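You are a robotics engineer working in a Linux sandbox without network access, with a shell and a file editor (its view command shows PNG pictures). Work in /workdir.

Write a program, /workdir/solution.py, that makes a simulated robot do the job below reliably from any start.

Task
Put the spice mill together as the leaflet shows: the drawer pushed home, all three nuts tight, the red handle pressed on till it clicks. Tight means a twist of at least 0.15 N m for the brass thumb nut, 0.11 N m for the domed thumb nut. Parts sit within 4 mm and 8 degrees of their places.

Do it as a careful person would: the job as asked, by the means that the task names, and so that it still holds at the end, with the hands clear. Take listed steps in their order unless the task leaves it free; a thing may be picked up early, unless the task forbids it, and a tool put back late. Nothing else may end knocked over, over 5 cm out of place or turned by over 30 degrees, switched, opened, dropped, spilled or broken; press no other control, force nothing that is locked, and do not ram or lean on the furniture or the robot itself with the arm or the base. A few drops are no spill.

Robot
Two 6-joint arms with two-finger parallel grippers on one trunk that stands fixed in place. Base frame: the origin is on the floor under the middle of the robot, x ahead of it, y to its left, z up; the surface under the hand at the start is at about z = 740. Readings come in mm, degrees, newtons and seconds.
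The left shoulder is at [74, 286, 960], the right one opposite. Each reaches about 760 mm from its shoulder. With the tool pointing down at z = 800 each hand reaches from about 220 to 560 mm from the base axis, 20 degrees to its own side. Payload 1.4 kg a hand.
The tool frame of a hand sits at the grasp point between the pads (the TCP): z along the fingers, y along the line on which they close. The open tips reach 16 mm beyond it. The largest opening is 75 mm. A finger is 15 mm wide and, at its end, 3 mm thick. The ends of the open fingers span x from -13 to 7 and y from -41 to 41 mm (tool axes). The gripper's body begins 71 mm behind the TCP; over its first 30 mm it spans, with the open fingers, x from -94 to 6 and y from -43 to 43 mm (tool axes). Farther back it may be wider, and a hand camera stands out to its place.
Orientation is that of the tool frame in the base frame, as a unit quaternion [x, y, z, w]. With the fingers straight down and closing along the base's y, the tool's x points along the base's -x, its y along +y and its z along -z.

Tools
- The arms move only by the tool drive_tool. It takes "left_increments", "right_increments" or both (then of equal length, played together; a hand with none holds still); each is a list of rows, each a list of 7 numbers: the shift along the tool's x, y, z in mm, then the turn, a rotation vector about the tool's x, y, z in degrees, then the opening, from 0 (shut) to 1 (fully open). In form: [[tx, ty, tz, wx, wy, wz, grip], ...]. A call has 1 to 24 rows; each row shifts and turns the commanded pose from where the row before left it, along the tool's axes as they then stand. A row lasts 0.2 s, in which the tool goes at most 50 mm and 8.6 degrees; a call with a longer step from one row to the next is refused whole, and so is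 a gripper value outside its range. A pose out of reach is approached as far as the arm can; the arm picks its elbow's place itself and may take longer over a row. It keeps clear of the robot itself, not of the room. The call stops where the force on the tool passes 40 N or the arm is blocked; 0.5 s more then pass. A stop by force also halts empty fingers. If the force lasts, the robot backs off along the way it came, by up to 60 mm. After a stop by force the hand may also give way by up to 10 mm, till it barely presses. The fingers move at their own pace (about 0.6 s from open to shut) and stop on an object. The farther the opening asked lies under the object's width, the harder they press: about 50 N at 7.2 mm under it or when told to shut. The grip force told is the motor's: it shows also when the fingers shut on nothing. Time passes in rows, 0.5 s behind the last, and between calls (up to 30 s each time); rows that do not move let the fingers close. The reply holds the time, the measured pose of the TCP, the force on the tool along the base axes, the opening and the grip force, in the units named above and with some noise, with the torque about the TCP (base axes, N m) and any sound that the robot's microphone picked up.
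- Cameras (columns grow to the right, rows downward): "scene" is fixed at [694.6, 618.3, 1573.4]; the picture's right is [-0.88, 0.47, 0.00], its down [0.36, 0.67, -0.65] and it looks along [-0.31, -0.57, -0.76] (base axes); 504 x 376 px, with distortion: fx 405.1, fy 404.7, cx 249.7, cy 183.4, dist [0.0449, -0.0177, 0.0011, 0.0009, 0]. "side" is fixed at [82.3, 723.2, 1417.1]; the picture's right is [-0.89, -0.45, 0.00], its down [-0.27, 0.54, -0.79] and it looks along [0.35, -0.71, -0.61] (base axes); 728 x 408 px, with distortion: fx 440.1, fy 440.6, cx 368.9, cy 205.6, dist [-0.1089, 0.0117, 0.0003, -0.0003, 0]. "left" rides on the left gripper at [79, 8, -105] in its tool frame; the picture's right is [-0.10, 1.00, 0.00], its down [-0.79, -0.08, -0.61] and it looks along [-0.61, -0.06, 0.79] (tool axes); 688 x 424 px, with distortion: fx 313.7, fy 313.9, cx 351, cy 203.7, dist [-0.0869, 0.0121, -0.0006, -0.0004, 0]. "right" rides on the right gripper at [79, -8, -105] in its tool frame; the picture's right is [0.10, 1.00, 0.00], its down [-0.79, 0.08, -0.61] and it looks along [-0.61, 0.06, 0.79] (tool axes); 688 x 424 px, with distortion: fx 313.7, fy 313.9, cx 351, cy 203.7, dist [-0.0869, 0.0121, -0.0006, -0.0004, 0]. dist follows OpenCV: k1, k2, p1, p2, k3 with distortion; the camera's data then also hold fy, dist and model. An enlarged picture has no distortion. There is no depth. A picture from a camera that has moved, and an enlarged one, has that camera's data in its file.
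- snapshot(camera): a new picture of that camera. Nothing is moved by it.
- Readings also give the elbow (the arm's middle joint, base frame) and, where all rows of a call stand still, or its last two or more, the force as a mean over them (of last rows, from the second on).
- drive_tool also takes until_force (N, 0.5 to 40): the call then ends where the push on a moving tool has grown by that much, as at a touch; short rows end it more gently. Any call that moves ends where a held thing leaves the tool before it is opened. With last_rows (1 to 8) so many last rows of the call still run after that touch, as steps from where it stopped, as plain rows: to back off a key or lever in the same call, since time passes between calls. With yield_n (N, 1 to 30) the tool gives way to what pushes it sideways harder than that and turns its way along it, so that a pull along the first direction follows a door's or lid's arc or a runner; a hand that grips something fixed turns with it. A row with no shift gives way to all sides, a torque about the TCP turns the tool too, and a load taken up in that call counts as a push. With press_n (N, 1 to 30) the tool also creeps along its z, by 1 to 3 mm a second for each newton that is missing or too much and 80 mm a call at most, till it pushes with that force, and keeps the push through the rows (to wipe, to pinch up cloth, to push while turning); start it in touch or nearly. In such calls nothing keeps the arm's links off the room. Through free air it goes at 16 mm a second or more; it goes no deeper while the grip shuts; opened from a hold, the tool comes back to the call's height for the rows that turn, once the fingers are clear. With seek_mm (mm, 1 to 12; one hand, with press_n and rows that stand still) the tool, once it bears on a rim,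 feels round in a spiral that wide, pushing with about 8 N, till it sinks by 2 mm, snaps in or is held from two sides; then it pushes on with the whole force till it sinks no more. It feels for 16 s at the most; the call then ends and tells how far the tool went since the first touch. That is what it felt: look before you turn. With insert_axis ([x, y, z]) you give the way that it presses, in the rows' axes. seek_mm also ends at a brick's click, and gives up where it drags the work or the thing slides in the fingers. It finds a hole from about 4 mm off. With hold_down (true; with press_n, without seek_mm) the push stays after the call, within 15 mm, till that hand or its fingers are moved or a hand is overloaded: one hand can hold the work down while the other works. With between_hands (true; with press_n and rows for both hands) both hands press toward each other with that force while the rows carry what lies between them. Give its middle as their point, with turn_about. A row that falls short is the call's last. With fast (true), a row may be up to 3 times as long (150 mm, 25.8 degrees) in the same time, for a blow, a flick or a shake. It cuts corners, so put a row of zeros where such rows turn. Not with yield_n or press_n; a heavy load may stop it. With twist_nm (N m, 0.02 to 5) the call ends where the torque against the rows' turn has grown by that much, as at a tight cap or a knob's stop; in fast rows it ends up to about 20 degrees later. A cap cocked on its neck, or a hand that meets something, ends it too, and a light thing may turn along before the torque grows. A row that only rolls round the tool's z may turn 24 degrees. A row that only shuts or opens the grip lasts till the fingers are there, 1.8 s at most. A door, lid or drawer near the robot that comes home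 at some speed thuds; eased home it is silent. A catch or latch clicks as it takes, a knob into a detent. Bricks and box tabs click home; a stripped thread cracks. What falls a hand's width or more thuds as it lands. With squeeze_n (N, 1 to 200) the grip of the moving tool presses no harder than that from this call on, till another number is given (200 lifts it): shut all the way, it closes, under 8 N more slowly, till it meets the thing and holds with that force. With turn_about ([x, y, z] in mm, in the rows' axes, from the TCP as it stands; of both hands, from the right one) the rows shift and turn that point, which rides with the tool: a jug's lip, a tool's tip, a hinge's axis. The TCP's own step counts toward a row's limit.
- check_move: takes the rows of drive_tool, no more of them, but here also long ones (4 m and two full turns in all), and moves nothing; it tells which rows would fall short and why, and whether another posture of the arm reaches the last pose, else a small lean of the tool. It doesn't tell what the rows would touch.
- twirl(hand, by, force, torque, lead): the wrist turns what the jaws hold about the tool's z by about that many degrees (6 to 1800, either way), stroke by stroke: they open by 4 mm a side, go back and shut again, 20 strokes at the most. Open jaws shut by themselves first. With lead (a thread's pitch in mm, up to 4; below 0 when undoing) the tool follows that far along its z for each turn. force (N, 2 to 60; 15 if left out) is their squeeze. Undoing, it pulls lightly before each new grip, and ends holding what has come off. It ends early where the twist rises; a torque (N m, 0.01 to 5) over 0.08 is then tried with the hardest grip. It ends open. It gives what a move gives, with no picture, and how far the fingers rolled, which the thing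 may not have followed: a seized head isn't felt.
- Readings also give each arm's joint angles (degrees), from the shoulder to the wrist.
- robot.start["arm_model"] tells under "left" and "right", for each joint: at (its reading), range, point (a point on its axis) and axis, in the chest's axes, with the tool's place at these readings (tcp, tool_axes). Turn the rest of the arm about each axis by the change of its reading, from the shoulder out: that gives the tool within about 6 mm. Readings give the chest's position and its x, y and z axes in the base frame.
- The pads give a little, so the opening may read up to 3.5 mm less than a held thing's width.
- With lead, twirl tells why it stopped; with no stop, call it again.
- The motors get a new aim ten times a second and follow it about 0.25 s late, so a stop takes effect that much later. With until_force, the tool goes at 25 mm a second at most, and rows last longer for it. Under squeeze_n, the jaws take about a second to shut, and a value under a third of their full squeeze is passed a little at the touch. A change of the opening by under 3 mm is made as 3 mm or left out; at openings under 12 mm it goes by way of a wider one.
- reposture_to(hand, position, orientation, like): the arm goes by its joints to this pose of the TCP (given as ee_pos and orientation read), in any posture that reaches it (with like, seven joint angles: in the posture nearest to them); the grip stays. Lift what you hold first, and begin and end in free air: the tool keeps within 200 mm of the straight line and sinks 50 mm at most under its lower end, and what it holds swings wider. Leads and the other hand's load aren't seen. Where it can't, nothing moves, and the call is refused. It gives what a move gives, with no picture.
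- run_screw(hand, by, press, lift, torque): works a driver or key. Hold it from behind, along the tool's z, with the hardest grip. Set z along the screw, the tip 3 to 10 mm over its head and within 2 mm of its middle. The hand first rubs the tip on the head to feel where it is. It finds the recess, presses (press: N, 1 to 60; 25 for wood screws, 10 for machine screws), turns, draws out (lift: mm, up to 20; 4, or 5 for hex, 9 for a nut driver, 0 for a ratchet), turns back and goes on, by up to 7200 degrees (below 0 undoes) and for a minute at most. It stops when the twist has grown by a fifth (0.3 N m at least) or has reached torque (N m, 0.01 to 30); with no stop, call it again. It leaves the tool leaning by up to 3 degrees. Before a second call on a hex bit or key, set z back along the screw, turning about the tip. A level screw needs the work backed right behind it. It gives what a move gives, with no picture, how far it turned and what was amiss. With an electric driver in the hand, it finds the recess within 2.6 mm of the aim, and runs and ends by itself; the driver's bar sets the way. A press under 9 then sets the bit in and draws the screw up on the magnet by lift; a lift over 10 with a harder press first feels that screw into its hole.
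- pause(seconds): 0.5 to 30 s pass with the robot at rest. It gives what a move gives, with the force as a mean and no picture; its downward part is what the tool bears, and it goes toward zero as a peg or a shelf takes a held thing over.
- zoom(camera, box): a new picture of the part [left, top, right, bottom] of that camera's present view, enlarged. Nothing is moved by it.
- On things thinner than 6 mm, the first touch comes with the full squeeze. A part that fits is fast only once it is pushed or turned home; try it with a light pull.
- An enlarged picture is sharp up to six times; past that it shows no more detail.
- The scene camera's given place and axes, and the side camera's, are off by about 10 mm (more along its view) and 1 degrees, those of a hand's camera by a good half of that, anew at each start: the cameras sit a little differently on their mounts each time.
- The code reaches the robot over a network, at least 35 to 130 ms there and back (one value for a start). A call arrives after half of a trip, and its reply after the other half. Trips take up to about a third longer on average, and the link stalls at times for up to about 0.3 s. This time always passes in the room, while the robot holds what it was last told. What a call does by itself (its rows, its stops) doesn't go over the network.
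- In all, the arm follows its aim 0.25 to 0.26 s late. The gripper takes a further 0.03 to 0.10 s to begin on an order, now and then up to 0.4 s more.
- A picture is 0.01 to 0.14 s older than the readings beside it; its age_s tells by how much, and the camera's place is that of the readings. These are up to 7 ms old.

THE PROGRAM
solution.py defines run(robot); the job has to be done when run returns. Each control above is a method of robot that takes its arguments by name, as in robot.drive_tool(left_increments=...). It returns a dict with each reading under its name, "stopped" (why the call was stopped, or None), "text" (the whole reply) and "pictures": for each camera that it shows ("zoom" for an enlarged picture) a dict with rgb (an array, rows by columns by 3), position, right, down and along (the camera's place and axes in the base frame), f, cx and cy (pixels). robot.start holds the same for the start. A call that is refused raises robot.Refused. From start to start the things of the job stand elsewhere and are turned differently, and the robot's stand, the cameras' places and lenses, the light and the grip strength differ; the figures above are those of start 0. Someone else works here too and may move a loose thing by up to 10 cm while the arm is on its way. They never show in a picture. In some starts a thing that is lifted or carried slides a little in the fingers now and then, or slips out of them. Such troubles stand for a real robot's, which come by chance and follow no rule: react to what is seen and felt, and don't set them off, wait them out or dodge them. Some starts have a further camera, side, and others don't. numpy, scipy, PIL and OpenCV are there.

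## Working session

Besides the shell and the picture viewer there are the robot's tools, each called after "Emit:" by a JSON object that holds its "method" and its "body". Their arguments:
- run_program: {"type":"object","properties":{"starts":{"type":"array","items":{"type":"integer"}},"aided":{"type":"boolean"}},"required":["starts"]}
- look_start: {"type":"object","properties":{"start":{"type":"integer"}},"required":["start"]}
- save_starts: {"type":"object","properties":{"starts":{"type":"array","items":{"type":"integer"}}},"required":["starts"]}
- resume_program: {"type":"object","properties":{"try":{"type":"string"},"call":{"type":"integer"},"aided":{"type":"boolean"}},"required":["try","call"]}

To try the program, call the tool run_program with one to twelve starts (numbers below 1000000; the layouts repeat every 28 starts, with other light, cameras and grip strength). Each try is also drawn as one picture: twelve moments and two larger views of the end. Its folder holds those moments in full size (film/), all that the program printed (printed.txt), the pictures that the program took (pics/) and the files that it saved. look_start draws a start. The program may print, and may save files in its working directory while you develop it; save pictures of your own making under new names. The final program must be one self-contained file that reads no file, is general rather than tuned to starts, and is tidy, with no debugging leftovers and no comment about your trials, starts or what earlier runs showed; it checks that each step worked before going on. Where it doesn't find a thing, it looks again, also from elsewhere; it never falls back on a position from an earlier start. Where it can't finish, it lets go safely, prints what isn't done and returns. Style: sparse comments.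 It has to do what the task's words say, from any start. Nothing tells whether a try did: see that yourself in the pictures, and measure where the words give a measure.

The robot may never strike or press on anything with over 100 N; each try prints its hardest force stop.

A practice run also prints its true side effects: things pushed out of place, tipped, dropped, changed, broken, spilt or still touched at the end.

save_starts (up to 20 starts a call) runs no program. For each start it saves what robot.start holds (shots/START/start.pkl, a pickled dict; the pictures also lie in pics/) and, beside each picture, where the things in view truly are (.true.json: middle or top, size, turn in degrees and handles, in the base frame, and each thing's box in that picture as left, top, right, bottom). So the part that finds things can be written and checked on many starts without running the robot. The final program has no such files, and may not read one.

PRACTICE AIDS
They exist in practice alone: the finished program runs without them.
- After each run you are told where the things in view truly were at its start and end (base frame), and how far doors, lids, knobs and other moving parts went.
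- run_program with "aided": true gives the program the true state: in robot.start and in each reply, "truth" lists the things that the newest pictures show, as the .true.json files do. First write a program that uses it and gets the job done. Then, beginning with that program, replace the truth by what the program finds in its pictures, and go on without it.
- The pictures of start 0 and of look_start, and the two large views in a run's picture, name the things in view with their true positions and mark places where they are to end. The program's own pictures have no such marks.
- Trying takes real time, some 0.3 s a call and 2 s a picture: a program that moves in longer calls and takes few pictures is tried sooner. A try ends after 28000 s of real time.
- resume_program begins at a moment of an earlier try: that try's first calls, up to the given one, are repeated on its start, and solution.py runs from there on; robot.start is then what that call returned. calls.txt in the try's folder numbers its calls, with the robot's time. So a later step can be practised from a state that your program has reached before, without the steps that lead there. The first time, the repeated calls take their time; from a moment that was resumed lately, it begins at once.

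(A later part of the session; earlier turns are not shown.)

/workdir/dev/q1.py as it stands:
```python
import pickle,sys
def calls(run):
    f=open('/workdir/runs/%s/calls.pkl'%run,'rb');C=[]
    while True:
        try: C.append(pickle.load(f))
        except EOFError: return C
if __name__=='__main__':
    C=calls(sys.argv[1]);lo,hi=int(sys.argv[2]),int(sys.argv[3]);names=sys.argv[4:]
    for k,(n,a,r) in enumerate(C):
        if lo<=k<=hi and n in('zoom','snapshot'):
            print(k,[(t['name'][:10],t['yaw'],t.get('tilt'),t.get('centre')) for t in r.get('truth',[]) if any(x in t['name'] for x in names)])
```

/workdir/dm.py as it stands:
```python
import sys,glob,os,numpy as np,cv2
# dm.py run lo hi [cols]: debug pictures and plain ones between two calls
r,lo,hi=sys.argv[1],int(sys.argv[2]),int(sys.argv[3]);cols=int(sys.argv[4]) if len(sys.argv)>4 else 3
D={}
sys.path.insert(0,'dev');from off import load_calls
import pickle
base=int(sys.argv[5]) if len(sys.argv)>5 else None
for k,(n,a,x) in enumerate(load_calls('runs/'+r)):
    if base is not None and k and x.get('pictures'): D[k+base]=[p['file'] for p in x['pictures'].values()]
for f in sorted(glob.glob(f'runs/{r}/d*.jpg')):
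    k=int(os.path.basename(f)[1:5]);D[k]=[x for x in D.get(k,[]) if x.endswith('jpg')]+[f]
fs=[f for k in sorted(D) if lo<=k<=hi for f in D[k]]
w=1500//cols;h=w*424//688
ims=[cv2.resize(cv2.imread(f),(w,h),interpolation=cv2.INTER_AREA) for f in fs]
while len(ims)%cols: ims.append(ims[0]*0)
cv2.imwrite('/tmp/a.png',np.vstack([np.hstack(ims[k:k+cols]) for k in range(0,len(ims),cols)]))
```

Emit:
{"method": "run_program", "body": {"starts": [14,15,16,17,18,19,20,21,22,23,24,25], "aided": true}}

```text
start 14: the program ran to its end; ended at 1493 s after 784 calls; force stops 0; side effects: none; picture: runs/035_start14/film.png
truly, at the start (base frame, mm): wooden mill body middle [506.0, -183.0, 790.0], turned -84.0 degrees; mill drawer middle [581.0, -541.0, 771.0], turned 85.0 degrees; ring burr middle [480.0, 23.0, 764.0], turned 18.0 degrees; burr spindle middle [541.0, 38.0, 814.0], turned -89.0 degrees; iron hopper middle [450.0, 232.0, 775.0], turned 36.0 degrees; washer middle [330.0, 120.0, 759.0], turned -89.0 degrees; washer middle [330.0, 180.0, 759.0], turned -89.0 degrees; white spacer middle [361.0, -113.0, 746.0], turned -130.0 degrees; brass setting wheel middle [311.0, -60.0, 744.0], turned 83.0 degrees; iron crank middle [452.0, -411.0, 771.0], turned -90.0 degrees; brass thumb nut middle [468.0, -46.0, 750.0], turned -127.0 degrees; brass thumb nut middle [419.0, 76.0, 760.0], turned 42.0 degrees; domed thumb nut middle [287.0, -425.0, 761.0], turned 15.0 degrees; red crank handle middle [275.0, -266.0, 753.0], turned 26.0 degrees; green parts board middle [427.0, -459.0, 749.0], turned -90.0 degrees; cream parts board middle [440.0, 141.0, 760.0], turned -89.0 degrees
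truly, at the end (base frame, mm): wooden mill body middle [320.0, -96.0, 790.0], turned -92.0 degrees; mill drawer middle [292.0, -96.0, 773.0], turned -92.0 degrees; ring burr middle [318.0, -96.0, 814.0], turned -90.0 degrees; burr spindle middle [318.0, -97.0, 854.0], turned -154.0 degrees; iron hopper middle [318.0, -97.0, 841.0], turned -47.0 degrees; washer middle [266.0, -41.0, 821.0], turned -61.0 degrees; washer middle [371.0, -152.0, 821.0], turned -137.0 degrees; white spacer middle [318.0, -97.0, 872.0], turned -122.0 degrees; brass setting wheel middle [318.0, -98.0, 883.0], turned 70.0 degrees; iron crank middle [315.0, -141.0, 896.0], turned -93.0 degrees; brass thumb nut middle [371.0, -151.0, 833.0], turned -153.0 degrees; brass thumb nut middle [266.0, -40.0, 833.0], turned 29.0 degrees; domed thumb nut middle [317.0, -99.0, 915.0], turned 95.0 degrees; red crank handle middle [313.0, -187.0, 902.0], turned -64.0 degrees; green parts board middle [427.0, -459.0, 749.0], turned -90.0 degrees; cream parts board middle [440.0, 141.0, 760.0], turned -89.0 degrees
Trouble: the right hand was stopped in row 4 (right hand): the held thing left the tool; the commanded pose is now the measured one
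The mill is put together.

start 15: the program ran to its end; ended at 1430 s after 739 calls; force stops 0; side effects: none; picture: runs/035_start15/film.png
truly, at the start (base frame, mm): wooden mill body middle [483.0, -138.0, 790.0], turned -104.0 degrees; mill drawer middle [328.0, -486.0, 771.0], turned 5.0 degrees; ring burr middle [599.0, 108.0, 761.0], turned -109.0 degrees; burr spindle middle [539.0, 30.0, 814.0], turned -90.0 degrees; iron hopper middle [465.0, 170.0, 775.0], turned 108.0 degrees; washer middle [329.0, 115.0, 759.0], turned -90.0 degrees; washer middle [329.0, 175.0, 759.0], turned -90.0 degrees; white spacer middle [262.0, -382.0, 746.0], turned -68.0 degrees; brass setting wheel middle [558.0, -580.0, 754.0], turned -160.0 degrees; iron crank middle [464.0, -407.0, 771.0], turned -90.0 degrees; brass thumb nut middle [265.0, -52.0, 750.0], turned -78.0 degrees; brass thumb nut middle [292.0, -191.0, 750.0], turned 11.0 degrees; domed thumb nut middle [251.0, -137.0, 751.0], turned 36.0 degrees; red crank handle middle [522.0, -367.0, 763.0], turned -179.0 degrees; cream parts board middle [439.0, 135.0, 760.0], turned -90.0 degrees; green parts board middle [439.0, -455.0, 749.0], turned -90.0 degrees
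truly, at the end (base frame, mm): wooden mill body middle [336.0, -95.0, 790.0], turned -95.0 degrees; mill drawer middle [309.0, -93.0, 773.0], turned -95.0 degrees; ring burr middle [335.0, -95.0, 814.0], turned 154.0 degrees; burr spindle middle [336.0, -95.0, 855.0], turned 174.0 degrees; iron hopper middle [336.0, -95.0, 841.0], turned 130.0 degrees; washer middle [286.0, -37.0, 821.0], turned -110.0 degrees; washer middle [384.0, -153.0, 821.0], turned -140.0 degrees; white spacer middle [336.0, -96.0, 872.0], turned 69.0 degrees; brass setting wheel middle [336.0, -96.0, 883.0], turned -92.0 degrees; iron crank middle [332.0, -139.0, 896.0], turned -96.0 degrees; brass thumb nut middle [286.0, -36.0, 833.0], turned -116.0 degrees; brass thumb nut middle [384.0, -153.0, 833.0], turned -45.0 degrees; domed thumb nut middle [337.0, -97.0, 915.0], turned -36.0 degrees; red crank handle middle [327.0, -185.0, 903.0], turned 116.0 degrees; green parts board middle [439.0, -455.0, 749.0], turned -90.0 degrees; cream parts board middle [439.0, 135.0, 760.0], turned -90.0 degrees
Trouble: the hopper is not where it was
The mill is put together.

start 16: the program ran to its end; ended at 1385 s after 713 calls; force stops 0; side effects: none; picture: runs/035_start16/film.png
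truly, at the start (base frame, mm): wooden mill body middle [491.0, -111.0, 790.0], turned -63.0 degrees; mill drawer middle [384.0, -513.0, 771.0], turned -126.0 degrees; ring burr middle [270.0, 147.0, 759.0], turned 26.0 degrees; burr spindle middle [539.0, 80.0, 814.0], turned -90.0 degrees; iron hopper middle [554.0, 281.0, 775.0], turned -28.0 degrees; washer middle [329.0, 165.0, 759.0], turned -90.0 degrees; washer middle [329.0, 225.0, 759.0], turned -90.0 degrees; white spacer middle [356.0, -27.0, 746.0], turned -11.0 degrees; brass setting wheel middle [350.0, -136.0, 744.0], turned -29.0 degrees; iron crank middle [464.0, -357.0, 771.0], turned -90.0 degrees; brass thumb nut middle [294.0, 271.0, 760.0], turned 1.0 degrees; brass thumb nut middle [421.0, 223.0, 760.0], turned -20.0 degrees; domed thumb nut middle [556.0, -318.0, 761.0], turned 69.0 degrees; red crank handle middle [582.0, -502.0, 763.0], turned 150.0 degrees; cream parts board middle [439.0, 185.0, 760.0], turned -90.0 degrees; green parts board middle [439.0, -405.0, 749.0], turned -90.0 degrees
truly, at the end (base frame, mm): wooden mill body middle [348.0, -74.0, 790.0], turned -86.0 degrees; mill drawer middle [321.0, -76.0, 773.0], turned -87.0 degrees; ring burr middle [347.0, -75.0, 814.0], turned 74.0 degrees; burr spindle middle [348.0, -75.0, 854.0], turned -176.0 degrees; iron hopper middle [348.0, -75.0, 841.0], turned -41.0 degrees; washer middle [405.0, -124.0, 821.0], turned -116.0 degrees; washer middle [290.0, -24.0, 821.0], turned -135.0 degrees; white spacer middle [348.0, -75.0, 872.0], turned -26.0 degrees; brass setting wheel middle [349.0, -76.0, 883.0], turned -82.0 degrees; iron crank middle [353.0, -118.0, 896.0], turned -85.0 degrees; brass thumb nut middle [404.0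, -125.0, 833.0], turned -14.0 degrees; brass thumb nut middle [290.0, -24.0, 833.0], turned -69.0 degrees; domed thumb nut middle [349.0, -76.0, 915.0], turned 45.0 degrees; red crank handle middle [356.0, -164.0, 903.0], turned 163.0 degrees; green parts board middle [439.0, -405.0, 749.0], turned -90.0 degrees; cream parts board middle [439.0, 185.0, 760.0], turned -90.0 degrees
The mill is put together.

start 17: the program ran to its end; ended at 1422 s after 741 calls; force stops 0; side effects: none; picture: runs/035_start17/film.png
truly, at the start (base frame, mm): wooden mill body middle [475.0, 12.0, 790.0], turned -88.0 degrees; mill drawer middle [347.0, -260.0, 771.0], turned -135.0 degrees; ring burr middle [351.0, 34.0, 754.0], turned 1.0 degrees; burr spindle middle [537.0, 188.0, 814.0], turned -92.0 degrees; iron hopper middle [489.0, 388.0, 775.0], turned -23.0 degrees; washer middle [330.0, 280.0, 759.0], turned -92.0 degrees; washer middle [332.0, 340.0, 759.0], turned -92.0 degrees; white spacer middle [474.0, -403.0, 756.0], turned -84.0 degrees; brass setting wheel middle [508.0, -293.0, 754.0], turned 30.0 degrees; iron crank middle [456.0, -231.0, 771.0], turned -94.0 degrees; brass thumb nut middle [497.0, 232.0, 760.0], turned -28.0 degrees; brass thumb nut middle [391.0, 204.0, 760.0], turned 87.0 degrees; domed thumb nut middle [551.0, -180.0, 761.0], turned -40.0 degrees; red crank handle middle [348.0, -130.0, 763.0], turned 11.0 degrees; cream parts board middle [441.0, 296.0, 760.0], turned -92.0 degrees; green parts board middle [428.0, -277.0, 749.0], turned -94.0 degrees
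truly, at the end (base frame, mm): wooden mill body middle [336.0, -38.0, 790.0], turned -91.0 degrees; mill drawer middle [308.0, -37.0, 773.0], turned -90.0 degrees; ring burr middle [335.0, -38.0, 814.0], turned 49.0 degrees; burr spindle middle [335.0, -38.0, 854.0], turned -179.0 degrees; iron hopper middle [335.0, -38.0, 841.0], turned -45.0 degrees; washer middle [388.0, -92.0, 821.0], turned -30.0 degrees; washer middle [281.0, 17.0, 821.0], turned -75.0 degrees; white spacer middle [335.0, -38.0, 872.0], turned -45.0 degrees; brass setting wheel middle [335.0, -39.0, 883.0], turned 67.0 degrees; iron crank middle [335.0, -81.0, 896.0], turned -89.0 degrees; brass thumb nut middle [282.0, 17.0, 833.0], turned -88.0 degrees; brass thumb nut middle [388.0, -92.0, 833.0], turned 48.0 degrees; domed thumb nut middle [334.0, -39.0, 915.0], turned -58.0 degrees; red crank handle middle [336.0, -127.0, 903.0], turned 59.0 degrees; cream parts board middle [441.0, 296.0, 760.0], turned -92.0 degrees; green parts board middle [428.0, -277.0, 749.0], turned -94.0 degrees
The mill is put together.

start 18: the program ran to its end; ended at 1455 s after 769 calls; force stops 0; side effects: none; picture: runs/035_start18/film.png
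truly, at the start (base frame, mm): wooden mill body middle [557.0, -132.0, 790.0], turned -76.0 degrees; mill drawer middle [407.0, -323.0, 771.0], turned -158.0 degrees; ring burr middle [505.0, 84.0, 764.0], turned 105.0 degrees; burr spindle middle [639.0, 30.0, 814.0], turned -90.0 degrees; iron hopper middle [656.0, 188.0, 775.0], turned -107.0 degrees; washer middle [429.0, 115.0, 759.0], turned -90.0 degrees; washer middle [429.0, 175.0, 759.0], turned -90.0 degrees; white spacer middle [371.0, -88.0, 746.0], turned -161.0 degrees; brass setting wheel middle [640.0, -564.0, 754.0], turned -115.0 degrees; iron crank middle [563.0, -404.0, 771.0], turned -93.0 degrees; brass thumb nut middle [540.0, 262.0, 760.0], turned 171.0 degrees; brass thumb nut middle [439.0, -203.0, 750.0], turned -157.0 degrees; domed thumb nut middle [433.0, -140.0, 751.0], turned 177.0 degrees; red crank handle middle [677.0, -499.0, 763.0], turned -148.0 degrees; green parts board middle [535.0, -450.0, 749.0], turned -93.0 degrees; cream parts board middle [539.0, 135.0, 760.0], turned -90.0 degrees
truly, at the end (base frame, mm): wooden mill body middle [425.0, -190.0, 790.0], turned -94.0 degrees; mill drawer middle [398.0, -188.0, 773.0], turned -94.0 degrees; ring burr middle [425.0, -190.0, 814.0], turned 71.0 degrees; burr spindle middle [425.0, -190.0, 854.0], turned 175.0 degrees; iron hopper middle [425.0, -190.0, 841.0], turned 131.0 degrees; washer middle [374.0, -132.0, 821.0], turned -153.0 degrees; washer middle [474.0, -247.0, 821.0], turned -108.0 degrees; white spacer middle [425.0, -190.0, 872.0], turned 174.0 degrees; brass setting wheel middle [425.0, -191.0, 883.0], turned -82.0 degrees; iron crank middle [421.0, -233.0, 897.0], turned -95.0 degrees; brass thumb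 nut middle [374.0, -132.0, 833.0], turned 105.0 degrees; brass thumb nut middle [475.0, -247.0, 833.0], turned -173.0 degrees; domed thumb nut middle [425.0, -191.0, 915.0], turned 103.0 degrees; red crank handle middle [674.0, -498.0, 763.0], turned -155.0 degrees; green parts board middle [535.0, -450.0, 749.0], turned -93.0 degrees
Trouble: the ring burr is not where it was
Trouble: no grip can move the handle
Trouble: no grip can move the handle
Trouble: no grip can move the handle
Trouble: no grip can move the handle
Trouble: no grip can move the handle
Trouble: no grip can move the handle
Trouble: no grip can move the handle
Not done: press the handle on; turn the crank to its place; check the drawer and clear the hands

start 19: the program ran to its end; ended at 360 s after 202 calls; force stops 0; side effects: none; picture: runs/035_start19/film.png
truly, at the start (base frame, mm): wooden mill body middle [484.0, -124.0, 790.0], turned -62.0 degrees; mill drawer middle [329.0, -479.0, 771.0], turned -149.0 degrees; ring burr middle [341.0, 13.0, 758.0], turned -172.0 degrees; burr spindle middle [539.0, 80.0, 814.0], turned -90.0 degrees; iron hopper middle [506.0, 284.0, 775.0], turned 108.0 degrees; washer middle [329.0, 165.0, 759.0], turned -90.0 degrees; washer middle [329.0, 225.0, 759.0], turned -90.0 degrees; white spacer middle [622.0, -456.0, 746.0], turned -107.0 degrees; brass setting wheel middle [331.0, -115.0, 744.0], turned -96.0 degrees; iron crank middle [464.0, -357.0, 771.0], turned -90.0 degrees; brass thumb nut middle [278.0, 153.0, 751.0], turned 103.0 degrees; brass thumb nut middle [544.0, 16.0, 750.0], turned -178.0 degrees; domed thumb nut middle [265.0, -234.0, 751.0], turned 72.0 degrees; red crank handle middle [552.0, -376.0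, 763.0], turned -15.0 degrees; cream parts board middle [439.0, 185.0, 760.0], turned -90.0 degrees; green parts board middle [439.0, -405.0, 749.0], turned -90.0 degrees
truly, at the end (base frame, mm): wooden mill body middle [369.0, -71.0, 790.0], turned -87.0 degrees; mill drawer middle [342.0, -71.0, 773.0], turned -87.0 degrees; ring burr middle [369.0, -71.0, 814.0], turned -49.0 degrees; burr spindle middle [539.0, 80.0, 814.0], turned -89.0 degrees; iron hopper middle [506.0, 284.0, 775.0], turned 108.0 degrees; washer middle [329.0, 165.0, 759.0], turned -90.0 degrees; washer middle [329.0, 225.0, 759.0], turned -90.0 degrees; white spacer middle [622.0, -456.0, 746.0], turned -107.0 degrees; brass setting wheel middle [489.0, -214.0, 744.0], turned -95.0 degrees; iron crank middle [464.0, -357.0, 771.0], turned -90.0 degrees; brass thumb nut middle [278.0, 153.0, 751.0], turned 103.0 degrees; brass thumb nut middle [322.0, 69.0, 760.0], turned -163.0 degrees; domed thumb nut middle [265.0, -234.0, 751.0], turned 72.0 degrees; red crank handle middle [553.0, -373.0, 763.0], turned 71.0 degrees; green parts board middle [439.0, -405.0, 749.0], turned -90.0 degrees; cream parts board middle [439.0, 185.0, 760.0], turned -90.0 degrees
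Trouble: no grip can move the spindle
Trouble: no grip can move the spindle
Trouble: no grip can move the spindle
Trouble: no grip can move the spindle
Trouble: no grip can move the spindle
Trouble: no grip can move the spindle
Trouble: no grip can move the spindle
Not done: put the spindle in; put the hopper on; put the first washer on; put the second washer on; put the first brass nut on; tighten the first brass nut; put the second brass nut on; tighten the second brass nut; put the spacer on; put the wheel on; put the crank on; put the domed nut on; run the domed nut down; tighten the domed nut; press the handle on; turn the crank to its place; check the drawer and clear the hands

start 20: the program ran to its end; ended at 1556 s after 753 calls; force stops 0; side effects: none; picture: runs/035_start20/film.png
truly, at the start (base frame, mm): wooden mill body middle [551.0, -105.0, 790.0], turned -93.0 degrees; mill drawer middle [346.0, -553.0, 770.0], turned -94.0 degrees; ring burr middle [314.0, 136.0, 754.0], turned 55.0 degrees; burr spindle middle [589.0, 80.0, 814.0], turned -90.0 degrees; iron hopper middle [534.0, 319.0, 775.0], turned -161.0 degrees; washer middle [379.0, 165.0, 759.0], turned -90.0 degrees; washer middle [379.0, 225.0, 759.0], turned -90.0 degrees; white spacer middle [479.0, -293.0, 756.0], turned -47.0 degrees; brass setting wheel middle [402.0, -45.0, 744.0], turned 95.0 degrees; iron crank middle [514.0, -359.0, 771.0], turned -94.0 degrees; brass thumb nut middle [342.0, 65.0, 760.0], turned 50.0 degrees; brass thumb nut middle [416.0, -8.0, 750.0], turned -22.0 degrees; domed thumb nut middle [561.0, -511.0, 761.0], turned -28.0 degrees; red crank handle middle [572.0, -449.0, 763.0], turned -149.0 degrees; green parts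 board middle [486.0, -405.0, 749.0], turned -94.0 degrees; cream parts board middle [489.0, 185.0, 760.0], turned -90.0 degrees
truly, at the end (base frame, mm): wooden mill body middle [375.0, -74.0, 790.0], turned -91.0 degrees; mill drawer middle [348.0, -74.0, 773.0], turned -91.0 degrees; ring burr middle [374.0, -74.0, 814.0], turned 54.0 degrees; burr spindle middle [374.0, -74.0, 854.0], turned -152.0 degrees; iron hopper middle [374.0, -74.0, 841.0], turned 135.0 degrees; washer middle [321.0, -19.0, 821.0], turned -135.0 degrees; washer middle [427.0, -128.0, 821.0], turned -151.0 degrees; white spacer middle [375.0, -74.0, 872.0], turned -25.0 degrees; brass setting wheel middle [374.0, -75.0, 883.0], turned 68.0 degrees; iron crank middle [374.0, -118.0, 896.0], turned -91.0 degrees; brass thumb nut middle [321.0, -19.0, 833.0], turned 17.0 degrees; brass thumb nut middle [428.0, -128.0, 833.0], turned 60.0 degrees; domed thumb nut middle [374.0, -76.0, 915.0], turned 8.0 degrees; red crank handle middle [373.0, -164.0, 903.0], turned 133.0 degrees; green parts board middle [486.0, -405.0, 749.0], turned -94.0 degrees; cream parts board middle [489.0, 185.0, 760.0], turned -90.0 degrees
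The mill is put together.

start 21: the program ran to its end; ended at 952 s after 495 calls; force stops 0; side effects: none; picture: runs/035_start21/film.png
truly, at the start (base frame, mm): wooden mill body middle [443.0, -235.0, 790.0], turned -94.0 degrees; mill drawer middle [312.0, -584.0, 771.0], turned 107.0 degrees; ring burr middle [215.0, 135.0, 754.0], turned -151.0 degrees; burr spindle middle [489.0, -20.0, 814.0], turned -90.0 degrees; iron hopper middle [409.0, 136.0, 775.0], turned -168.0 degrees; washer middle [279.0, 65.0, 759.0], turned -90.0 degrees; washer middle [279.0, 125.0, 759.0], turned -90.0 degrees; white spacer middle [360.0, -450.0, 756.0], turned -125.0 degrees; brass setting wheel middle [318.0, -258.0, 744.0], turned -51.0 degrees; iron crank middle [414.0, -457.0, 771.0], turned -90.0 degrees; brass thumb nut middle [300.0, -326.0, 750.0], turned -29.0 degrees; brass thumb nut middle [299.0, 3.0, 760.0], turned -178.0 degrees; domed thumb nut middle [206.0, -218.0, 751.0], turned -78.0 degrees; red crank handle middle [332.0, -387.0, 763.0], turned -25.0 degrees; cream parts board middle [389.0, 85.0, 760.0], turned -90.0 degrees; green parts board middle [389.0, -505.0, 749.0], turned -90.0 degrees
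truly, at the end (base frame, mm): wooden mill body middle [274.0, -149.0, 790.0], turned -93.0 degrees; mill drawer middle [247.0, -148.0, 773.0], turned -93.0 degrees; ring burr middle [273.0, -149.0, 814.0], turned -94.0 degrees; burr spindle middle [273.0, -149.0, 854.0], turned -94.0 degrees; iron hopper middle [273.0, -150.0, 841.0], turned 132.0 degrees; washer middle [222.0, -92.0, 821.0], turned -123.0 degrees; washer middle [323.0, -207.0, 821.0], turned -138.0 degrees; white spacer middle [290.0, -439.0, 756.0], turned -131.0 degrees; brass setting wheel middle [379.0, 17.0, 754.0], turned -126.0 degrees; iron crank middle [414.0, -457.0, 771.0], turned -90.0 degrees; brass thumb nut middle [324.0, -206.0, 833.0], turned 22.0 degrees; brass thumb nut middle [222.0, -92.0, 833.0], turned 124.0 degrees; domed thumb nut middle [478.0, -392.0, 761.0], turned -167.0 degrees; red crank handle middle [332.0, -387.0, 763.0], turned -26.0 degrees; green parts board middle [389.0, -505.0, 749.0], turned -90.0 degrees; cream parts board middle [388.0, 85.0, 760.0], turned -90.0 degrees
Trouble: the domed nut is not where it was
Trouble: the ring burr is not where it was
Trouble: the spacer is not where it was
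Trouble: no grip can move the spacer
Trouble: no grip can move the spacer
Trouble: no grip can move the spacer
Trouble: no grip can move the spacer
Trouble: no grip can move the spacer
Trouble: no grip can move the spacer
Not done: put the spacer on; put the wheel on; put the crank on; put the domed nut on; run the domed nut down; tighten the domed nut; press the handle on; turn the crank to its place; check the drawer and clear the hands

start 22: the program ran to its end; ended at 1764 s after 905 calls; force stops 0; side effects: none; picture: runs/035_start22/film.png
truly, at the start (base frame, mm): wooden mill body middle [530.0, -75.0, 790.0], turned -93.0 degrees; mill drawer middle [346.0, -481.0, 770.0], turned 170.0 degrees; ring burr middle [536.0, 129.0, 764.0], turned -5.0 degrees; burr spindle middle [589.0, 130.0, 814.0], turned -90.0 degrees; iron hopper middle [614.0, 328.0, 775.0], turned 171.0 degrees; washer middle [379.0, 215.0, 759.0], turned -90.0 degrees; washer middle [379.0, 275.0, 759.0], turned -90.0 degrees; white spacer middle [607.0, -427.0, 756.0], turned 145.0 degrees; brass setting wheel middle [571.0, -472.0, 754.0], turned 1.0 degrees; iron crank middle [506.0, -289.0, 771.0], turned -94.0 degrees; brass thumb nut middle [413.0, -142.0, 750.0], turned 125.0 degrees; brass thumb nut middle [297.0, 194.0, 750.0], turned 126.0 degrees; domed thumb nut middle [481.0, 51.0, 751.0], turned 128.0 degrees; red crank handle middle [615.0, -255.0, 763.0], turned 64.0 degrees; cream parts board middle [489.0, 235.0, 760.0], turned -90.0 degrees; green parts board middle [478.0, -334.0, 749.0], turned -94.0 degrees
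truly, at the end (base frame, mm): wooden mill body middle [376.0, -82.0, 790.0], turned -92.0 degrees; mill drawer middle [349.0, -82.0, 773.0], turned -92.0 degrees; ring burr middle [375.0, -82.0, 814.0], turned -38.0 degrees; burr spindle middle [375.0, -83.0, 854.0], turned 149.0 degrees; iron hopper middle [376.0, -83.0, 841.0], turned 133.0 degrees; washer middle [323.0, -27.0, 821.0], turned -137.0 degrees; washer middle [428.0, -137.0, 821.0], turned -151.0 degrees; white spacer middle [376.0, -83.0, 872.0], turned -166.0 degrees; brass setting wheel middle [375.0, -84.0, 883.0], turned 113.0 degrees; iron crank middle [375.0, -127.0, 896.0], turned -91.0 degrees; brass thumb nut middle [428.0, -137.0, 833.0], turned 124.0 degrees; brass thumb nut middle [323.0, -27.0, 833.0], turned 114.0 degrees; domed thumb nut middle [375.0, -85.0, 915.0], turned 64.0 degrees; red crank handle middle [374.0, -173.0, 902.0], turned 146.0 degrees; green parts board middle [478.0, -334.0, 749.0], turned -94.0 degrees; cream parts board middle [489.0, 235.0, 760.0], turned -90.0 degrees
Trouble: the left hand was stopped in row 3 (left hand): the held thing left the tool; the commanded pose is now the measured one
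Trouble: the spindle does not go down
Trouble: the first washer does not go down
The mill is put together.

start 23: the program ran to its end; ended at 1555 s after 803 calls; force stops 0; side effects: none; picture: runs/035_start23/film.png
truly, at the start (base frame, mm): wooden mill body middle [530.0, -89.0, 790.0], turned -92.0 degrees; mill drawer middle [417.0, -529.0, 771.0], turned 27.0 degrees; ring burr middle [591.0, 28.0, 759.0], turned -108.0 degrees; burr spindle middle [585.0, 89.0, 814.0], turned -92.0 degrees; iron hopper middle [533.0, 274.0, 775.0], turned 60.0 degrees; washer middle [378.0, 182.0, 759.0], turned -92.0 degrees; washer middle [381.0, 242.0, 759.0], turned -92.0 degrees; white spacer middle [517.0, -272.0, 756.0], turned 46.0 degrees; brass setting wheel middle [492.0, -220.0, 744.0], turned -42.0 degrees; iron crank middle [514.0, -357.0, 771.0], turned -90.0 degrees; brass thumb nut middle [393.0, -31.0, 750.0], turned 107.0 degrees; brass thumb nut middle [339.0, 43.0, 750.0], turned -125.0 degrees; domed thumb nut middle [299.0, -233.0, 751.0], turned 67.0 degrees; red crank handle middle [597.0, -234.0, 753.0], turned 130.0 degrees; green parts board middle [489.0, -405.0, 749.0], turned -90.0 degrees; cream parts board middle [489.0, 198.0, 760.0], turned -92.0 degrees
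truly, at the end (base frame, mm): wooden mill body middle [377.0, -102.0, 790.0], turned -94.0 degrees; mill drawer middle [350.0, -99.0, 773.0], turned -94.0 degrees; ring burr middle [376.0, -102.0, 814.0], turned -81.0 degrees; burr spindle middle [377.0, -103.0, 854.0], turned 176.0 degrees; iron hopper middle [377.0, -103.0, 841.0], turned -49.0 degrees; washer middle [326.0, -45.0, 821.0], turned -124.0 degrees; washer middle [426.0, -159.0, 821.0], turned -168.0 degrees; white spacer middle [377.0, -103.0, 872.0], turned -7.0 degrees; brass setting wheel middle [377.0, -104.0, 883.0], turned -26.0 degrees; iron crank middle [374.0, -147.0, 896.0], turned -94.0 degrees; brass thumb nut middle [426.0, -159.0, 833.0], turned 95.0 degrees; brass thumb nut middle [326.0, -44.0, 833.0], turned -120.0 degrees; domed thumb nut middle [377.0, -105.0, 915.0], turned -49.0 degrees; red crank handle middle [371.0, -193.0, 903.0], turned 100.0 degrees; green parts board middle [489.0, -405.0, 749.0], turned -90.0 degrees; cream parts board middle [489.0, 198.0, 760.0], turned -92.0 degrees
Trouble: the right hand was stopped in row 6 (right hand): the held thing left the tool; the commanded pose is now the measured one
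Trouble: the first washer does not go down
The mill is put together.

start 24: the program ran to its end; ended at 1488 s after 768 calls; force stops 0; side effects: none; picture: runs/035_start24/film.png
truly, at the start (base frame, mm): wooden mill body middle [450.0, -88.0, 790.0], turned -99.0 degrees; mill drawer middle [325.0, -517.0, 771.0], turned -109.0 degrees; ring burr middle [309.0, -68.0, 754.0], turned -109.0 degrees; burr spindle middle [486.0, 82.0, 814.0], turned -91.0 degrees; iron hopper middle [396.0, 271.0, 775.0], turned 118.0 degrees; washer middle [278.0, 172.0, 759.0], turned -91.0 degrees; washer middle [279.0, 232.0, 759.0], turned -91.0 degrees; white spacer middle [212.0, -420.0, 746.0], turned -86.0 degrees; brass setting wheel middle [281.0, -216.0, 744.0], turned -11.0 degrees; iron crank middle [414.0, -357.0, 771.0], turned -90.0 degrees; brass thumb nut middle [247.0, 298.0, 760.0], turned 171.0 degrees; brass thumb nut middle [338.0, -153.0, 750.0], turned -4.0 degrees; domed thumb nut middle [452.0, -212.0, 751.0], turned -28.0 degrees; red crank handle middle [516.0, -393.0, 763.0], turned 157.0 degrees; cream parts board middle [388.0, 190.0, 760.0], turned -91.0 degrees; green parts board middle [389.0, -405.0, 749.0], turned -90.0 degrees
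truly, at the end (base frame, mm): wooden mill body middle [371.0, -68.0, 790.0], turned -93.0 degrees; mill drawer middle [344.0, -67.0, 773.0], turned -93.0 degrees; ring burr middle [370.0, -68.0, 814.0], turned -157.0 degrees; burr spindle middle [371.0, -69.0, 855.0], turned 177.0 degrees; iron hopper middle [371.0, -69.0, 841.0], turned 132.0 degrees; washer middle [422.0, -124.0, 821.0], turned -123.0 degrees; washer middle [319.0, -12.0, 821.0], turned -3.0 degrees; white spacer middle [371.0, -69.0, 872.0], turned 42.0 degrees; brass setting wheel middle [371.0, -70.0, 883.0], turned -32.0 degrees; iron crank middle [369.0, -113.0, 896.0], turned -93.0 degrees; brass thumb nut middle [319.0, -11.0, 833.0], turned -165.0 degrees; brass thumb nut middle [421.0, -124.0, 833.0], turned -133.0 degrees; domed thumb nut middle [371.0, -70.0, 915.0], turned -114.0 degrees; red crank handle middle [367.0, -159.0, 902.0], turned 123.0 degrees; green parts board middle [389.0, -405.0, 749.0], turned -90.0 degrees; cream parts board middle [388.0, 190.0, 760.0], turned -91.0 degrees
Trouble: the first washer does not go down
The mill is put together.

start 25: the program ran to its end; ended at 1566 s after 823 calls; force stops 0; side effects: none; picture: runs/035_start25/film.png
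truly, at the start (base frame, mm): wooden mill body middle [461.0, -182.0, 790.0], turned -79.0 degrees; mill drawer middle [299.0, -623.0, 771.0], turned 18.0 degrees; ring burr middle [259.0, 69.0, 754.0], turned 86.0 degrees; burr spindle middle [539.0, -20.0, 814.0], turned -90.0 degrees; iron hopper middle [536.0, 161.0, 775.0], turned 147.0 degrees; washer middle [329.0, 65.0, 759.0], turned -90.0 degrees; washer middle [329.0, 125.0, 759.0], turned -90.0 degrees; white spacer middle [339.0, -171.0, 746.0], turned -25.0 degrees; brass setting wheel middle [288.0, -189.0, 744.0], turned -158.0 degrees; iron crank middle [437.0, -462.0, 771.0], turned -90.0 degrees; brass thumb nut middle [261.0, -307.0, 750.0], turned -171.0 degrees; brass thumb nut middle [277.0, 171.0, 750.0], turned -75.0 degrees; domed thumb nut middle [305.0, -304.0, 751.0], turned 60.0 degrees; red crank handle middle [582.0, -527.0, 753.0], turned -158.0 degrees; cream parts board middle [439.0, 85.0, 760.0], turned -90.0 degrees; green parts board middle [412.0, -510.0, 749.0], turned -90.0 degrees
truly, at the end (base frame, mm): wooden mill body middle [321.0, -159.0, 790.0], turned -90.0 degrees; mill drawer middle [294.0, -160.0, 773.0], turned -89.0 degrees; ring burr middle [321.0, -159.0, 814.0], turned 54.0 degrees; burr spindle middle [320.0, -160.0, 854.0], turned -152.0 degrees; iron hopper middle [321.0, -160.0, 841.0], turned 135.0 degrees; washer middle [375.0, -213.0, 821.0], turned -121.0 degrees; washer middle [266.0, -106.0, 821.0], turned -59.0 degrees; white spacer middle [321.0, -160.0, 872.0], turned -138.0 degrees; brass setting wheel middle [320.0, -161.0, 883.0], turned 164.0 degrees; iron crank middle [321.0, -204.0, 896.0], turned -89.0 degrees; brass thumb nut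 middle [375.0, -213.0, 833.0], turned 100.0 degrees; brass thumb nut middle [266.0, -105.0, 833.0], turned -65.0 degrees; domed thumb nut middle [320.0, -162.0, 915.0], turned 14.0 degrees; red crank handle middle [322.0, -250.0, 903.0], turned -25.0 degrees; green parts board middle [412.0, -510.0, 749.0], turned -90.0 degrees
Trouble: the second washer is not on its seat
Trouble: the spacer is not where it was
The mill is put together.
```

```bash
cd /workdir; cp solution.py dev/solution_035.py; for s in 18 19 21; do echo "## $s"; grep -E '=== state' runs/035_start$s/out.txt | tail -1; grep -vE 'either|regain' runs/035_start$s/out.txt | grep -B14 -m1 'no grip' | cut -c1-170; done
```

```text
## 18
[738 1417s] === state 17 cpu 91
[709 1368s] held 13.2 [-1.75 -2.35 -6.46] [-0.1  0.2 18.2]
[709 1368s] strokes left 50 -32 60
[714 1378s] mill [0.41 0.42] [3.75 1.67 1.3 ] [ 0.2  -0.08  0.39]
[719 1386s] >> drive_tool stopped in row 4 (left hand): the torque grew by the amount asked; the commanded pose is now the measured one
[719 1386s] stroke 1 13.29 [-0.7  0.1  2.1]
[723 1393s] >> drive_tool stopped in row 3 (left hand): the torque grew by the amount asked; the commanded pose is now the measured one
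[723 1393s] stroke 2 3.4 [-0.3  1.1  1.6]
[727 1400s] >> drive_tool stopped in row 2 (left hand): the torque grew by the amount asked; the commanded pose is now the measured one
[727 1400s] stroke 3 1.31 [0.1 0.4 1.7]
[729 1402s] rel -72.0 spindle 175.0 [(-94.0, 0), (-96.0, 6)]
[738 1417s] === state 17 cpu 91
[738 1417s] ===== step 18 press the handle on
[742 1423s] mill [0.7] [-3.94 -1.53 -0.08] [ 0.03  0.21 -0.53]
[742 1423s] crank 0.72 -91.76 [  0.11  -0.39 147.67] droop 3.29 3
[742 1423s] TROUBLE Trouble('no grip can move the handle') fetch:1675 < lower:2169 < fit_handle:2202 < attempt:2242
## 19
[151 272s] === state 3 cpu 44
[151 272s] === state 3 cpu 44
[151 272s] ===== step 4 put the spindle in
[151 272s] route spindle left 18 0.97 0.81 True [360.4  -67.34 792.62] 1.0
[153 276s] examine spindle [0.26 0.3 ] [538.68  86.03 763.66] [ 10.65   3.56 -50.56] 0.0
[153 276s] route first brass nut left 26 1.27 1.05 False [313.48  72.48 750.  ] 1.0
[155 282s] examine first brass nut [0.56] [535.02  18.12 750.52] [ 2.21 -0.63  0.27] 1.0
[160 291s] pick first brass nut left 26 off [ 0.59 -0.78 -0.32] width 21.4
[163 296s] load first brass nut [0.76] (array([ 0.52,  0.08, -1.38]), array([-0.29, -0.17,  0.13]))
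[165 299s] put down first brass nut left 26 [-1.85 -0.5   1.82] [-2.1  2.5  5.7]
[168 302s] route wheel right 26 0.97 0.87 False [ 478.48 -212.52  740.  ] 1.0
[171 314s] examine wheel [0.75] [418.22 130.44 753.51] [ 0.55 -1.2  -0.99] 1.0
[176 323s] pick wheel right 26 off [-0.66  0.15 -1.28] width 32.4
[179 328s] load wheel [0.8] (array([-0.63, -0.03, -0.59]), array([-0.08,  0.18,  0.16]))
[181 331s] put down wheel right 26 [-1.17  0.66  0.99] [-1.3 -1.5  1.5]
[184 335s] TROUBLE Trouble('no grip can move the spindle') fetch:1675 < lower:2169 < stack:2197 < attempt:2242
## 21
[466 904s] === state 11 cpu 90
[445 859s] stroke 11 1522.27 0.04 0.05
[449 869s] stroke 12 1690.19 0.04 0.01
[452 877s] mill [0.72] [-0.8   0.43  0.13] [ 0.1  -0.09 -0.2 ]
[455 881s] stroke 13 1858.19 0.03 0.04
[459 891s] stroke 14 2026.12 -0.02 0.03
[460 896s] >> drive_tool stopped in row 19 (right hand): the torque grew by the amount asked; the commanded pose is now the measured one
[463 902s] stroke 15 2178.62 0.3 0.26
[466 904s] mill [0.67] [-1.06 -0.38  0.22] [ 0.06  0.16 -0.02]
[466 904s] on mill second brass nut 0.8 [ 53.98 -54.26  82.73] [-0.1  -0.43 -0.04]
[466 904s] === state 11 cpu 90
[466 904s] ===== step 12 put the spacer on
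[466 904s] route spacer right 0 0.59 1.77 True [ 270.79 -146.5   866.22] 1.0
[470 913s] examine spacer [0.01 0.01] [ 366.58 -437.94  758.05] [5.11 7.54 2.04] 0.0
[470 913s] TROUBLE Trouble('the spacer is not where it was') inspect:1506 < pick:1614 < fetch:1679 < lower:2169 < stack:2197 < attempt:2242
[481 929s] TROUBLE Trouble('no grip can move the spacer') fetch:1675 < lower:2169 < stack:2197 < attempt:2242
```

```bash
cd /workdir; python3 dm.py 035_start19 152 154 2; cp /tmp/a.png /tmp/b.png; grep -E 'found (spindle|body)|board' runs/035_start19/out.txt | cut -c1-200;  grep -h 'examine spindle' runs/03[135]_start*/out.txt | cut -c1-110; grep -vE 'regain' runs/035_start21/out.txt | grep -A12 'spacer is not where' | cut -c1-170; cd dev; python3 q1.py 035_start21 466 482 spacer; python3 q1.py 035_start19 150 154 spindle
```

```text
[46 61s] board 0.77 [0.76 0.76 0.77 0.74 0.74]
[46 61s] board 0.76 [0.75 0.51 0.42 0.5  0.76]
[46 61s] found body 0.67 (array([ 472.86, -121.91,  790.07]), np.float64(1.0)) [0.67]
[46 61s] found spindle 0.62 (array([528.03,  82.47, 814.22]), np.float64(1.0)) [0.62]
[188 352s] examine spindle [0.8] [591.64 116.91 814.02] [0.14 2.38 0.1 ] 1.0
[261 479s] examine spindle [0.69] [545.14  77.81 814.28] [-0.02  0.77  0.33] 1.0
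[199 398s] examine spindle [0.74] [484.32 177.58 813.61] [ 0.25  1.2  -0.04] 1.0
[588 1111s] examine spindle [0.71] [550.36  72.08 813.97] [0.17 0.63 0.15] 1.0
[226 423s] examine spindle [0.66] [642.19  60.37 814.44] [0.65 2.15 0.43] 1.0
[176 350s] examine spindle [0.84] [494.28 142.56 814.16] [1.79 2.87 0.2 ] 1.0
[189 348s] examine spindle [0.83] [584.24 136.21 814.53] [0.61 0.89 0.51] 1.0
[169 320s] examine spindle [0.53] [583.07 -33.87 813.61] [ 0.56 -0.82 -0.42] 1.0
[318 626s] examine spindle [0.77] [532.73 187.06 814.24] [ 0.26  1.63 -0.04] 1.0
[227 440s] examine spindle [0.76] [594.37  36.29 813.64] [ 0.53  2.64 -0.14] 1.0
[178 346s] examine spindle [0.86] [592.16 113.56 814.08] [1.16 0.58 0.26] 1.0
[191 360s] examine spindle [0.77] [544.64  77.64 813.78] [0.68 1.69 0.01] 1.0
[469 908s] examine spindle [0.73] [484.21 176.35 814.17] [0.33 0.61 0.05] 1.0
[165 316s] examine spindle [0.77] [550.72  70.6  814.3 ] [ 0.44 -0.09  0.31] 1.0
[131 254s] examine spindle [0.66] [531.79 -29.38 813.81] [ 1.22 -0.04  0.11] 1.0
[172 338s] examine spindle [0.79] [642.91  59.58 814.15] [2.09 2.07 0.24] 1.0
[193 377s] examine spindle [0.75] [493.98 141.67 814.28] [1.24 2.14 0.25] 1.0
[131 248s] examine spindle [0.79] [583.86 136.06 813.96] [0.88 1.03 0.41] 1.0
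[151 288s] examine spindle [0.62] [583.77 -32.28 813.45] [ 0.44  0.4  -0.13] 1.0
[221 411s] examine spindle [0.6] [577.47 -15.82 814.15] [1.44 0.5  0.18] 1.0
[159 315s] examine spindle [0.79] [532.59 186.43 813.73] [ 1.63  1.44 -0.02] 1.0
[203 423s] examine spindle [0.81] [594.06  35.7  812.9 ] [0.47 0.54 0.56] 1.0
[227 412s] examine spindle [0.75] [542.17  32.26 814.28] [1.33 2.56 0.25] 1.0
[180 339s] examine spindle [0.81] [533.23  32.87 813.77] [1.23 1.32 0.34] 1.0
[153 282s] examine spindle [0.69] [550.81  83.65 814.02] [ 0.85  2.07 -0.06] 1.0
[143 262s] examine spindle [0.79] [529.29 192.35 814.13] [-0.32  0.    0.13] 1.0
[178 321s] examine spindle [0.72] [634.55  50.54 815.15] [3.21 1.26 1.11] 1.0
[153 276s] examine spindle [0.26 0.3 ] [538.68  86.03 763.66] [ 10.65   3.56 -50.56] 0.0
[174 348s] examine spindle [0.74] [582.97  73.37 813.7 ] [ 0.33  1.23 -0.26] 1.0
[195 382s] examine spindle [0.74] [483.42 -14.15 813.87] [-0.24 -0.52 -0.22] 1.0
[155 291s] examine spindle [0.77] [587.97 135.06 813.44] [ 0.84  3.35 -0.03] 1.0
[226 434s] examine spindle [0.78] [587.01 134.81 813.24] [-0.97 -0.26 -0.2 ] 1.0
[157 296s] examine spindle [0.76] [584.28 107.32 814.35] [2.18 1.43 0.4 ] 1.0
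[147 278s] examine spindle [0.65] [480.67  82.94 814.3 ] [1.85 1.64 0.24] 1.0
[147 271s] examine spindle [0.61] [525.92 -33.46 813.68] [ 1.29  0.74 -0.05] 1.0
[470 913s] TROUBLE Trouble('the spacer is not where it was') inspect:1506 < pick:1614 < fetch:1679 < lower:2169 < stack:2197 < attempt:2242
[481 929s] TROUBLE Trouble('no grip can move the spacer') fetch:1675 < lower:2169 < stack:2197 < attempt:2242
[484 936s] TROUBLE Trouble('no grip can move the spacer') fetch:1675 < lower:2169 < stack:2197 < attempt:2242
[486 938s] TROUBLE Trouble('no grip can move the spacer') fetch:1675 < lower:2169 < stack:2197 < attempt:2242
[488 941s] TROUBLE Trouble('no grip can move the spacer') fetch:1675 < lower:2169 < stack:2197 < attempt:2242
[490 944s] TROUBLE Trouble('no grip can move the spacer') fetch:1675 < lower:2169 < stack:2197 < attempt:2242
[492 946s] TROUBLE Trouble('no grip can move the spacer') fetch:1675 < lower:2169 < stack:2197 < attempt:2242
466 [('white spac', -125.0, 0, [360.0, -450.0, 756.0])]
470 [('white spac', -131.0, 0, [290.0, -439.0, 756.0])]
475 [('white spac', -131.0, 0, [290.0, -439.0, 756.0])]
477 [('white spac', -131.0, 0, [290.0, -439.0, 756.0])]
479 [('white spac', -131.0, 0, [290.0, -439.0, 756.0])]
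481 [('white spac', -131.0, 0, [290.0, -439.0, 756.0])]
151 [('burr spind', -90.0, 0, [539.0, 80.0, 814.0])]
153 [('burr spind', -89.0, 6, [543.0, 85.0, 815.0])]
```

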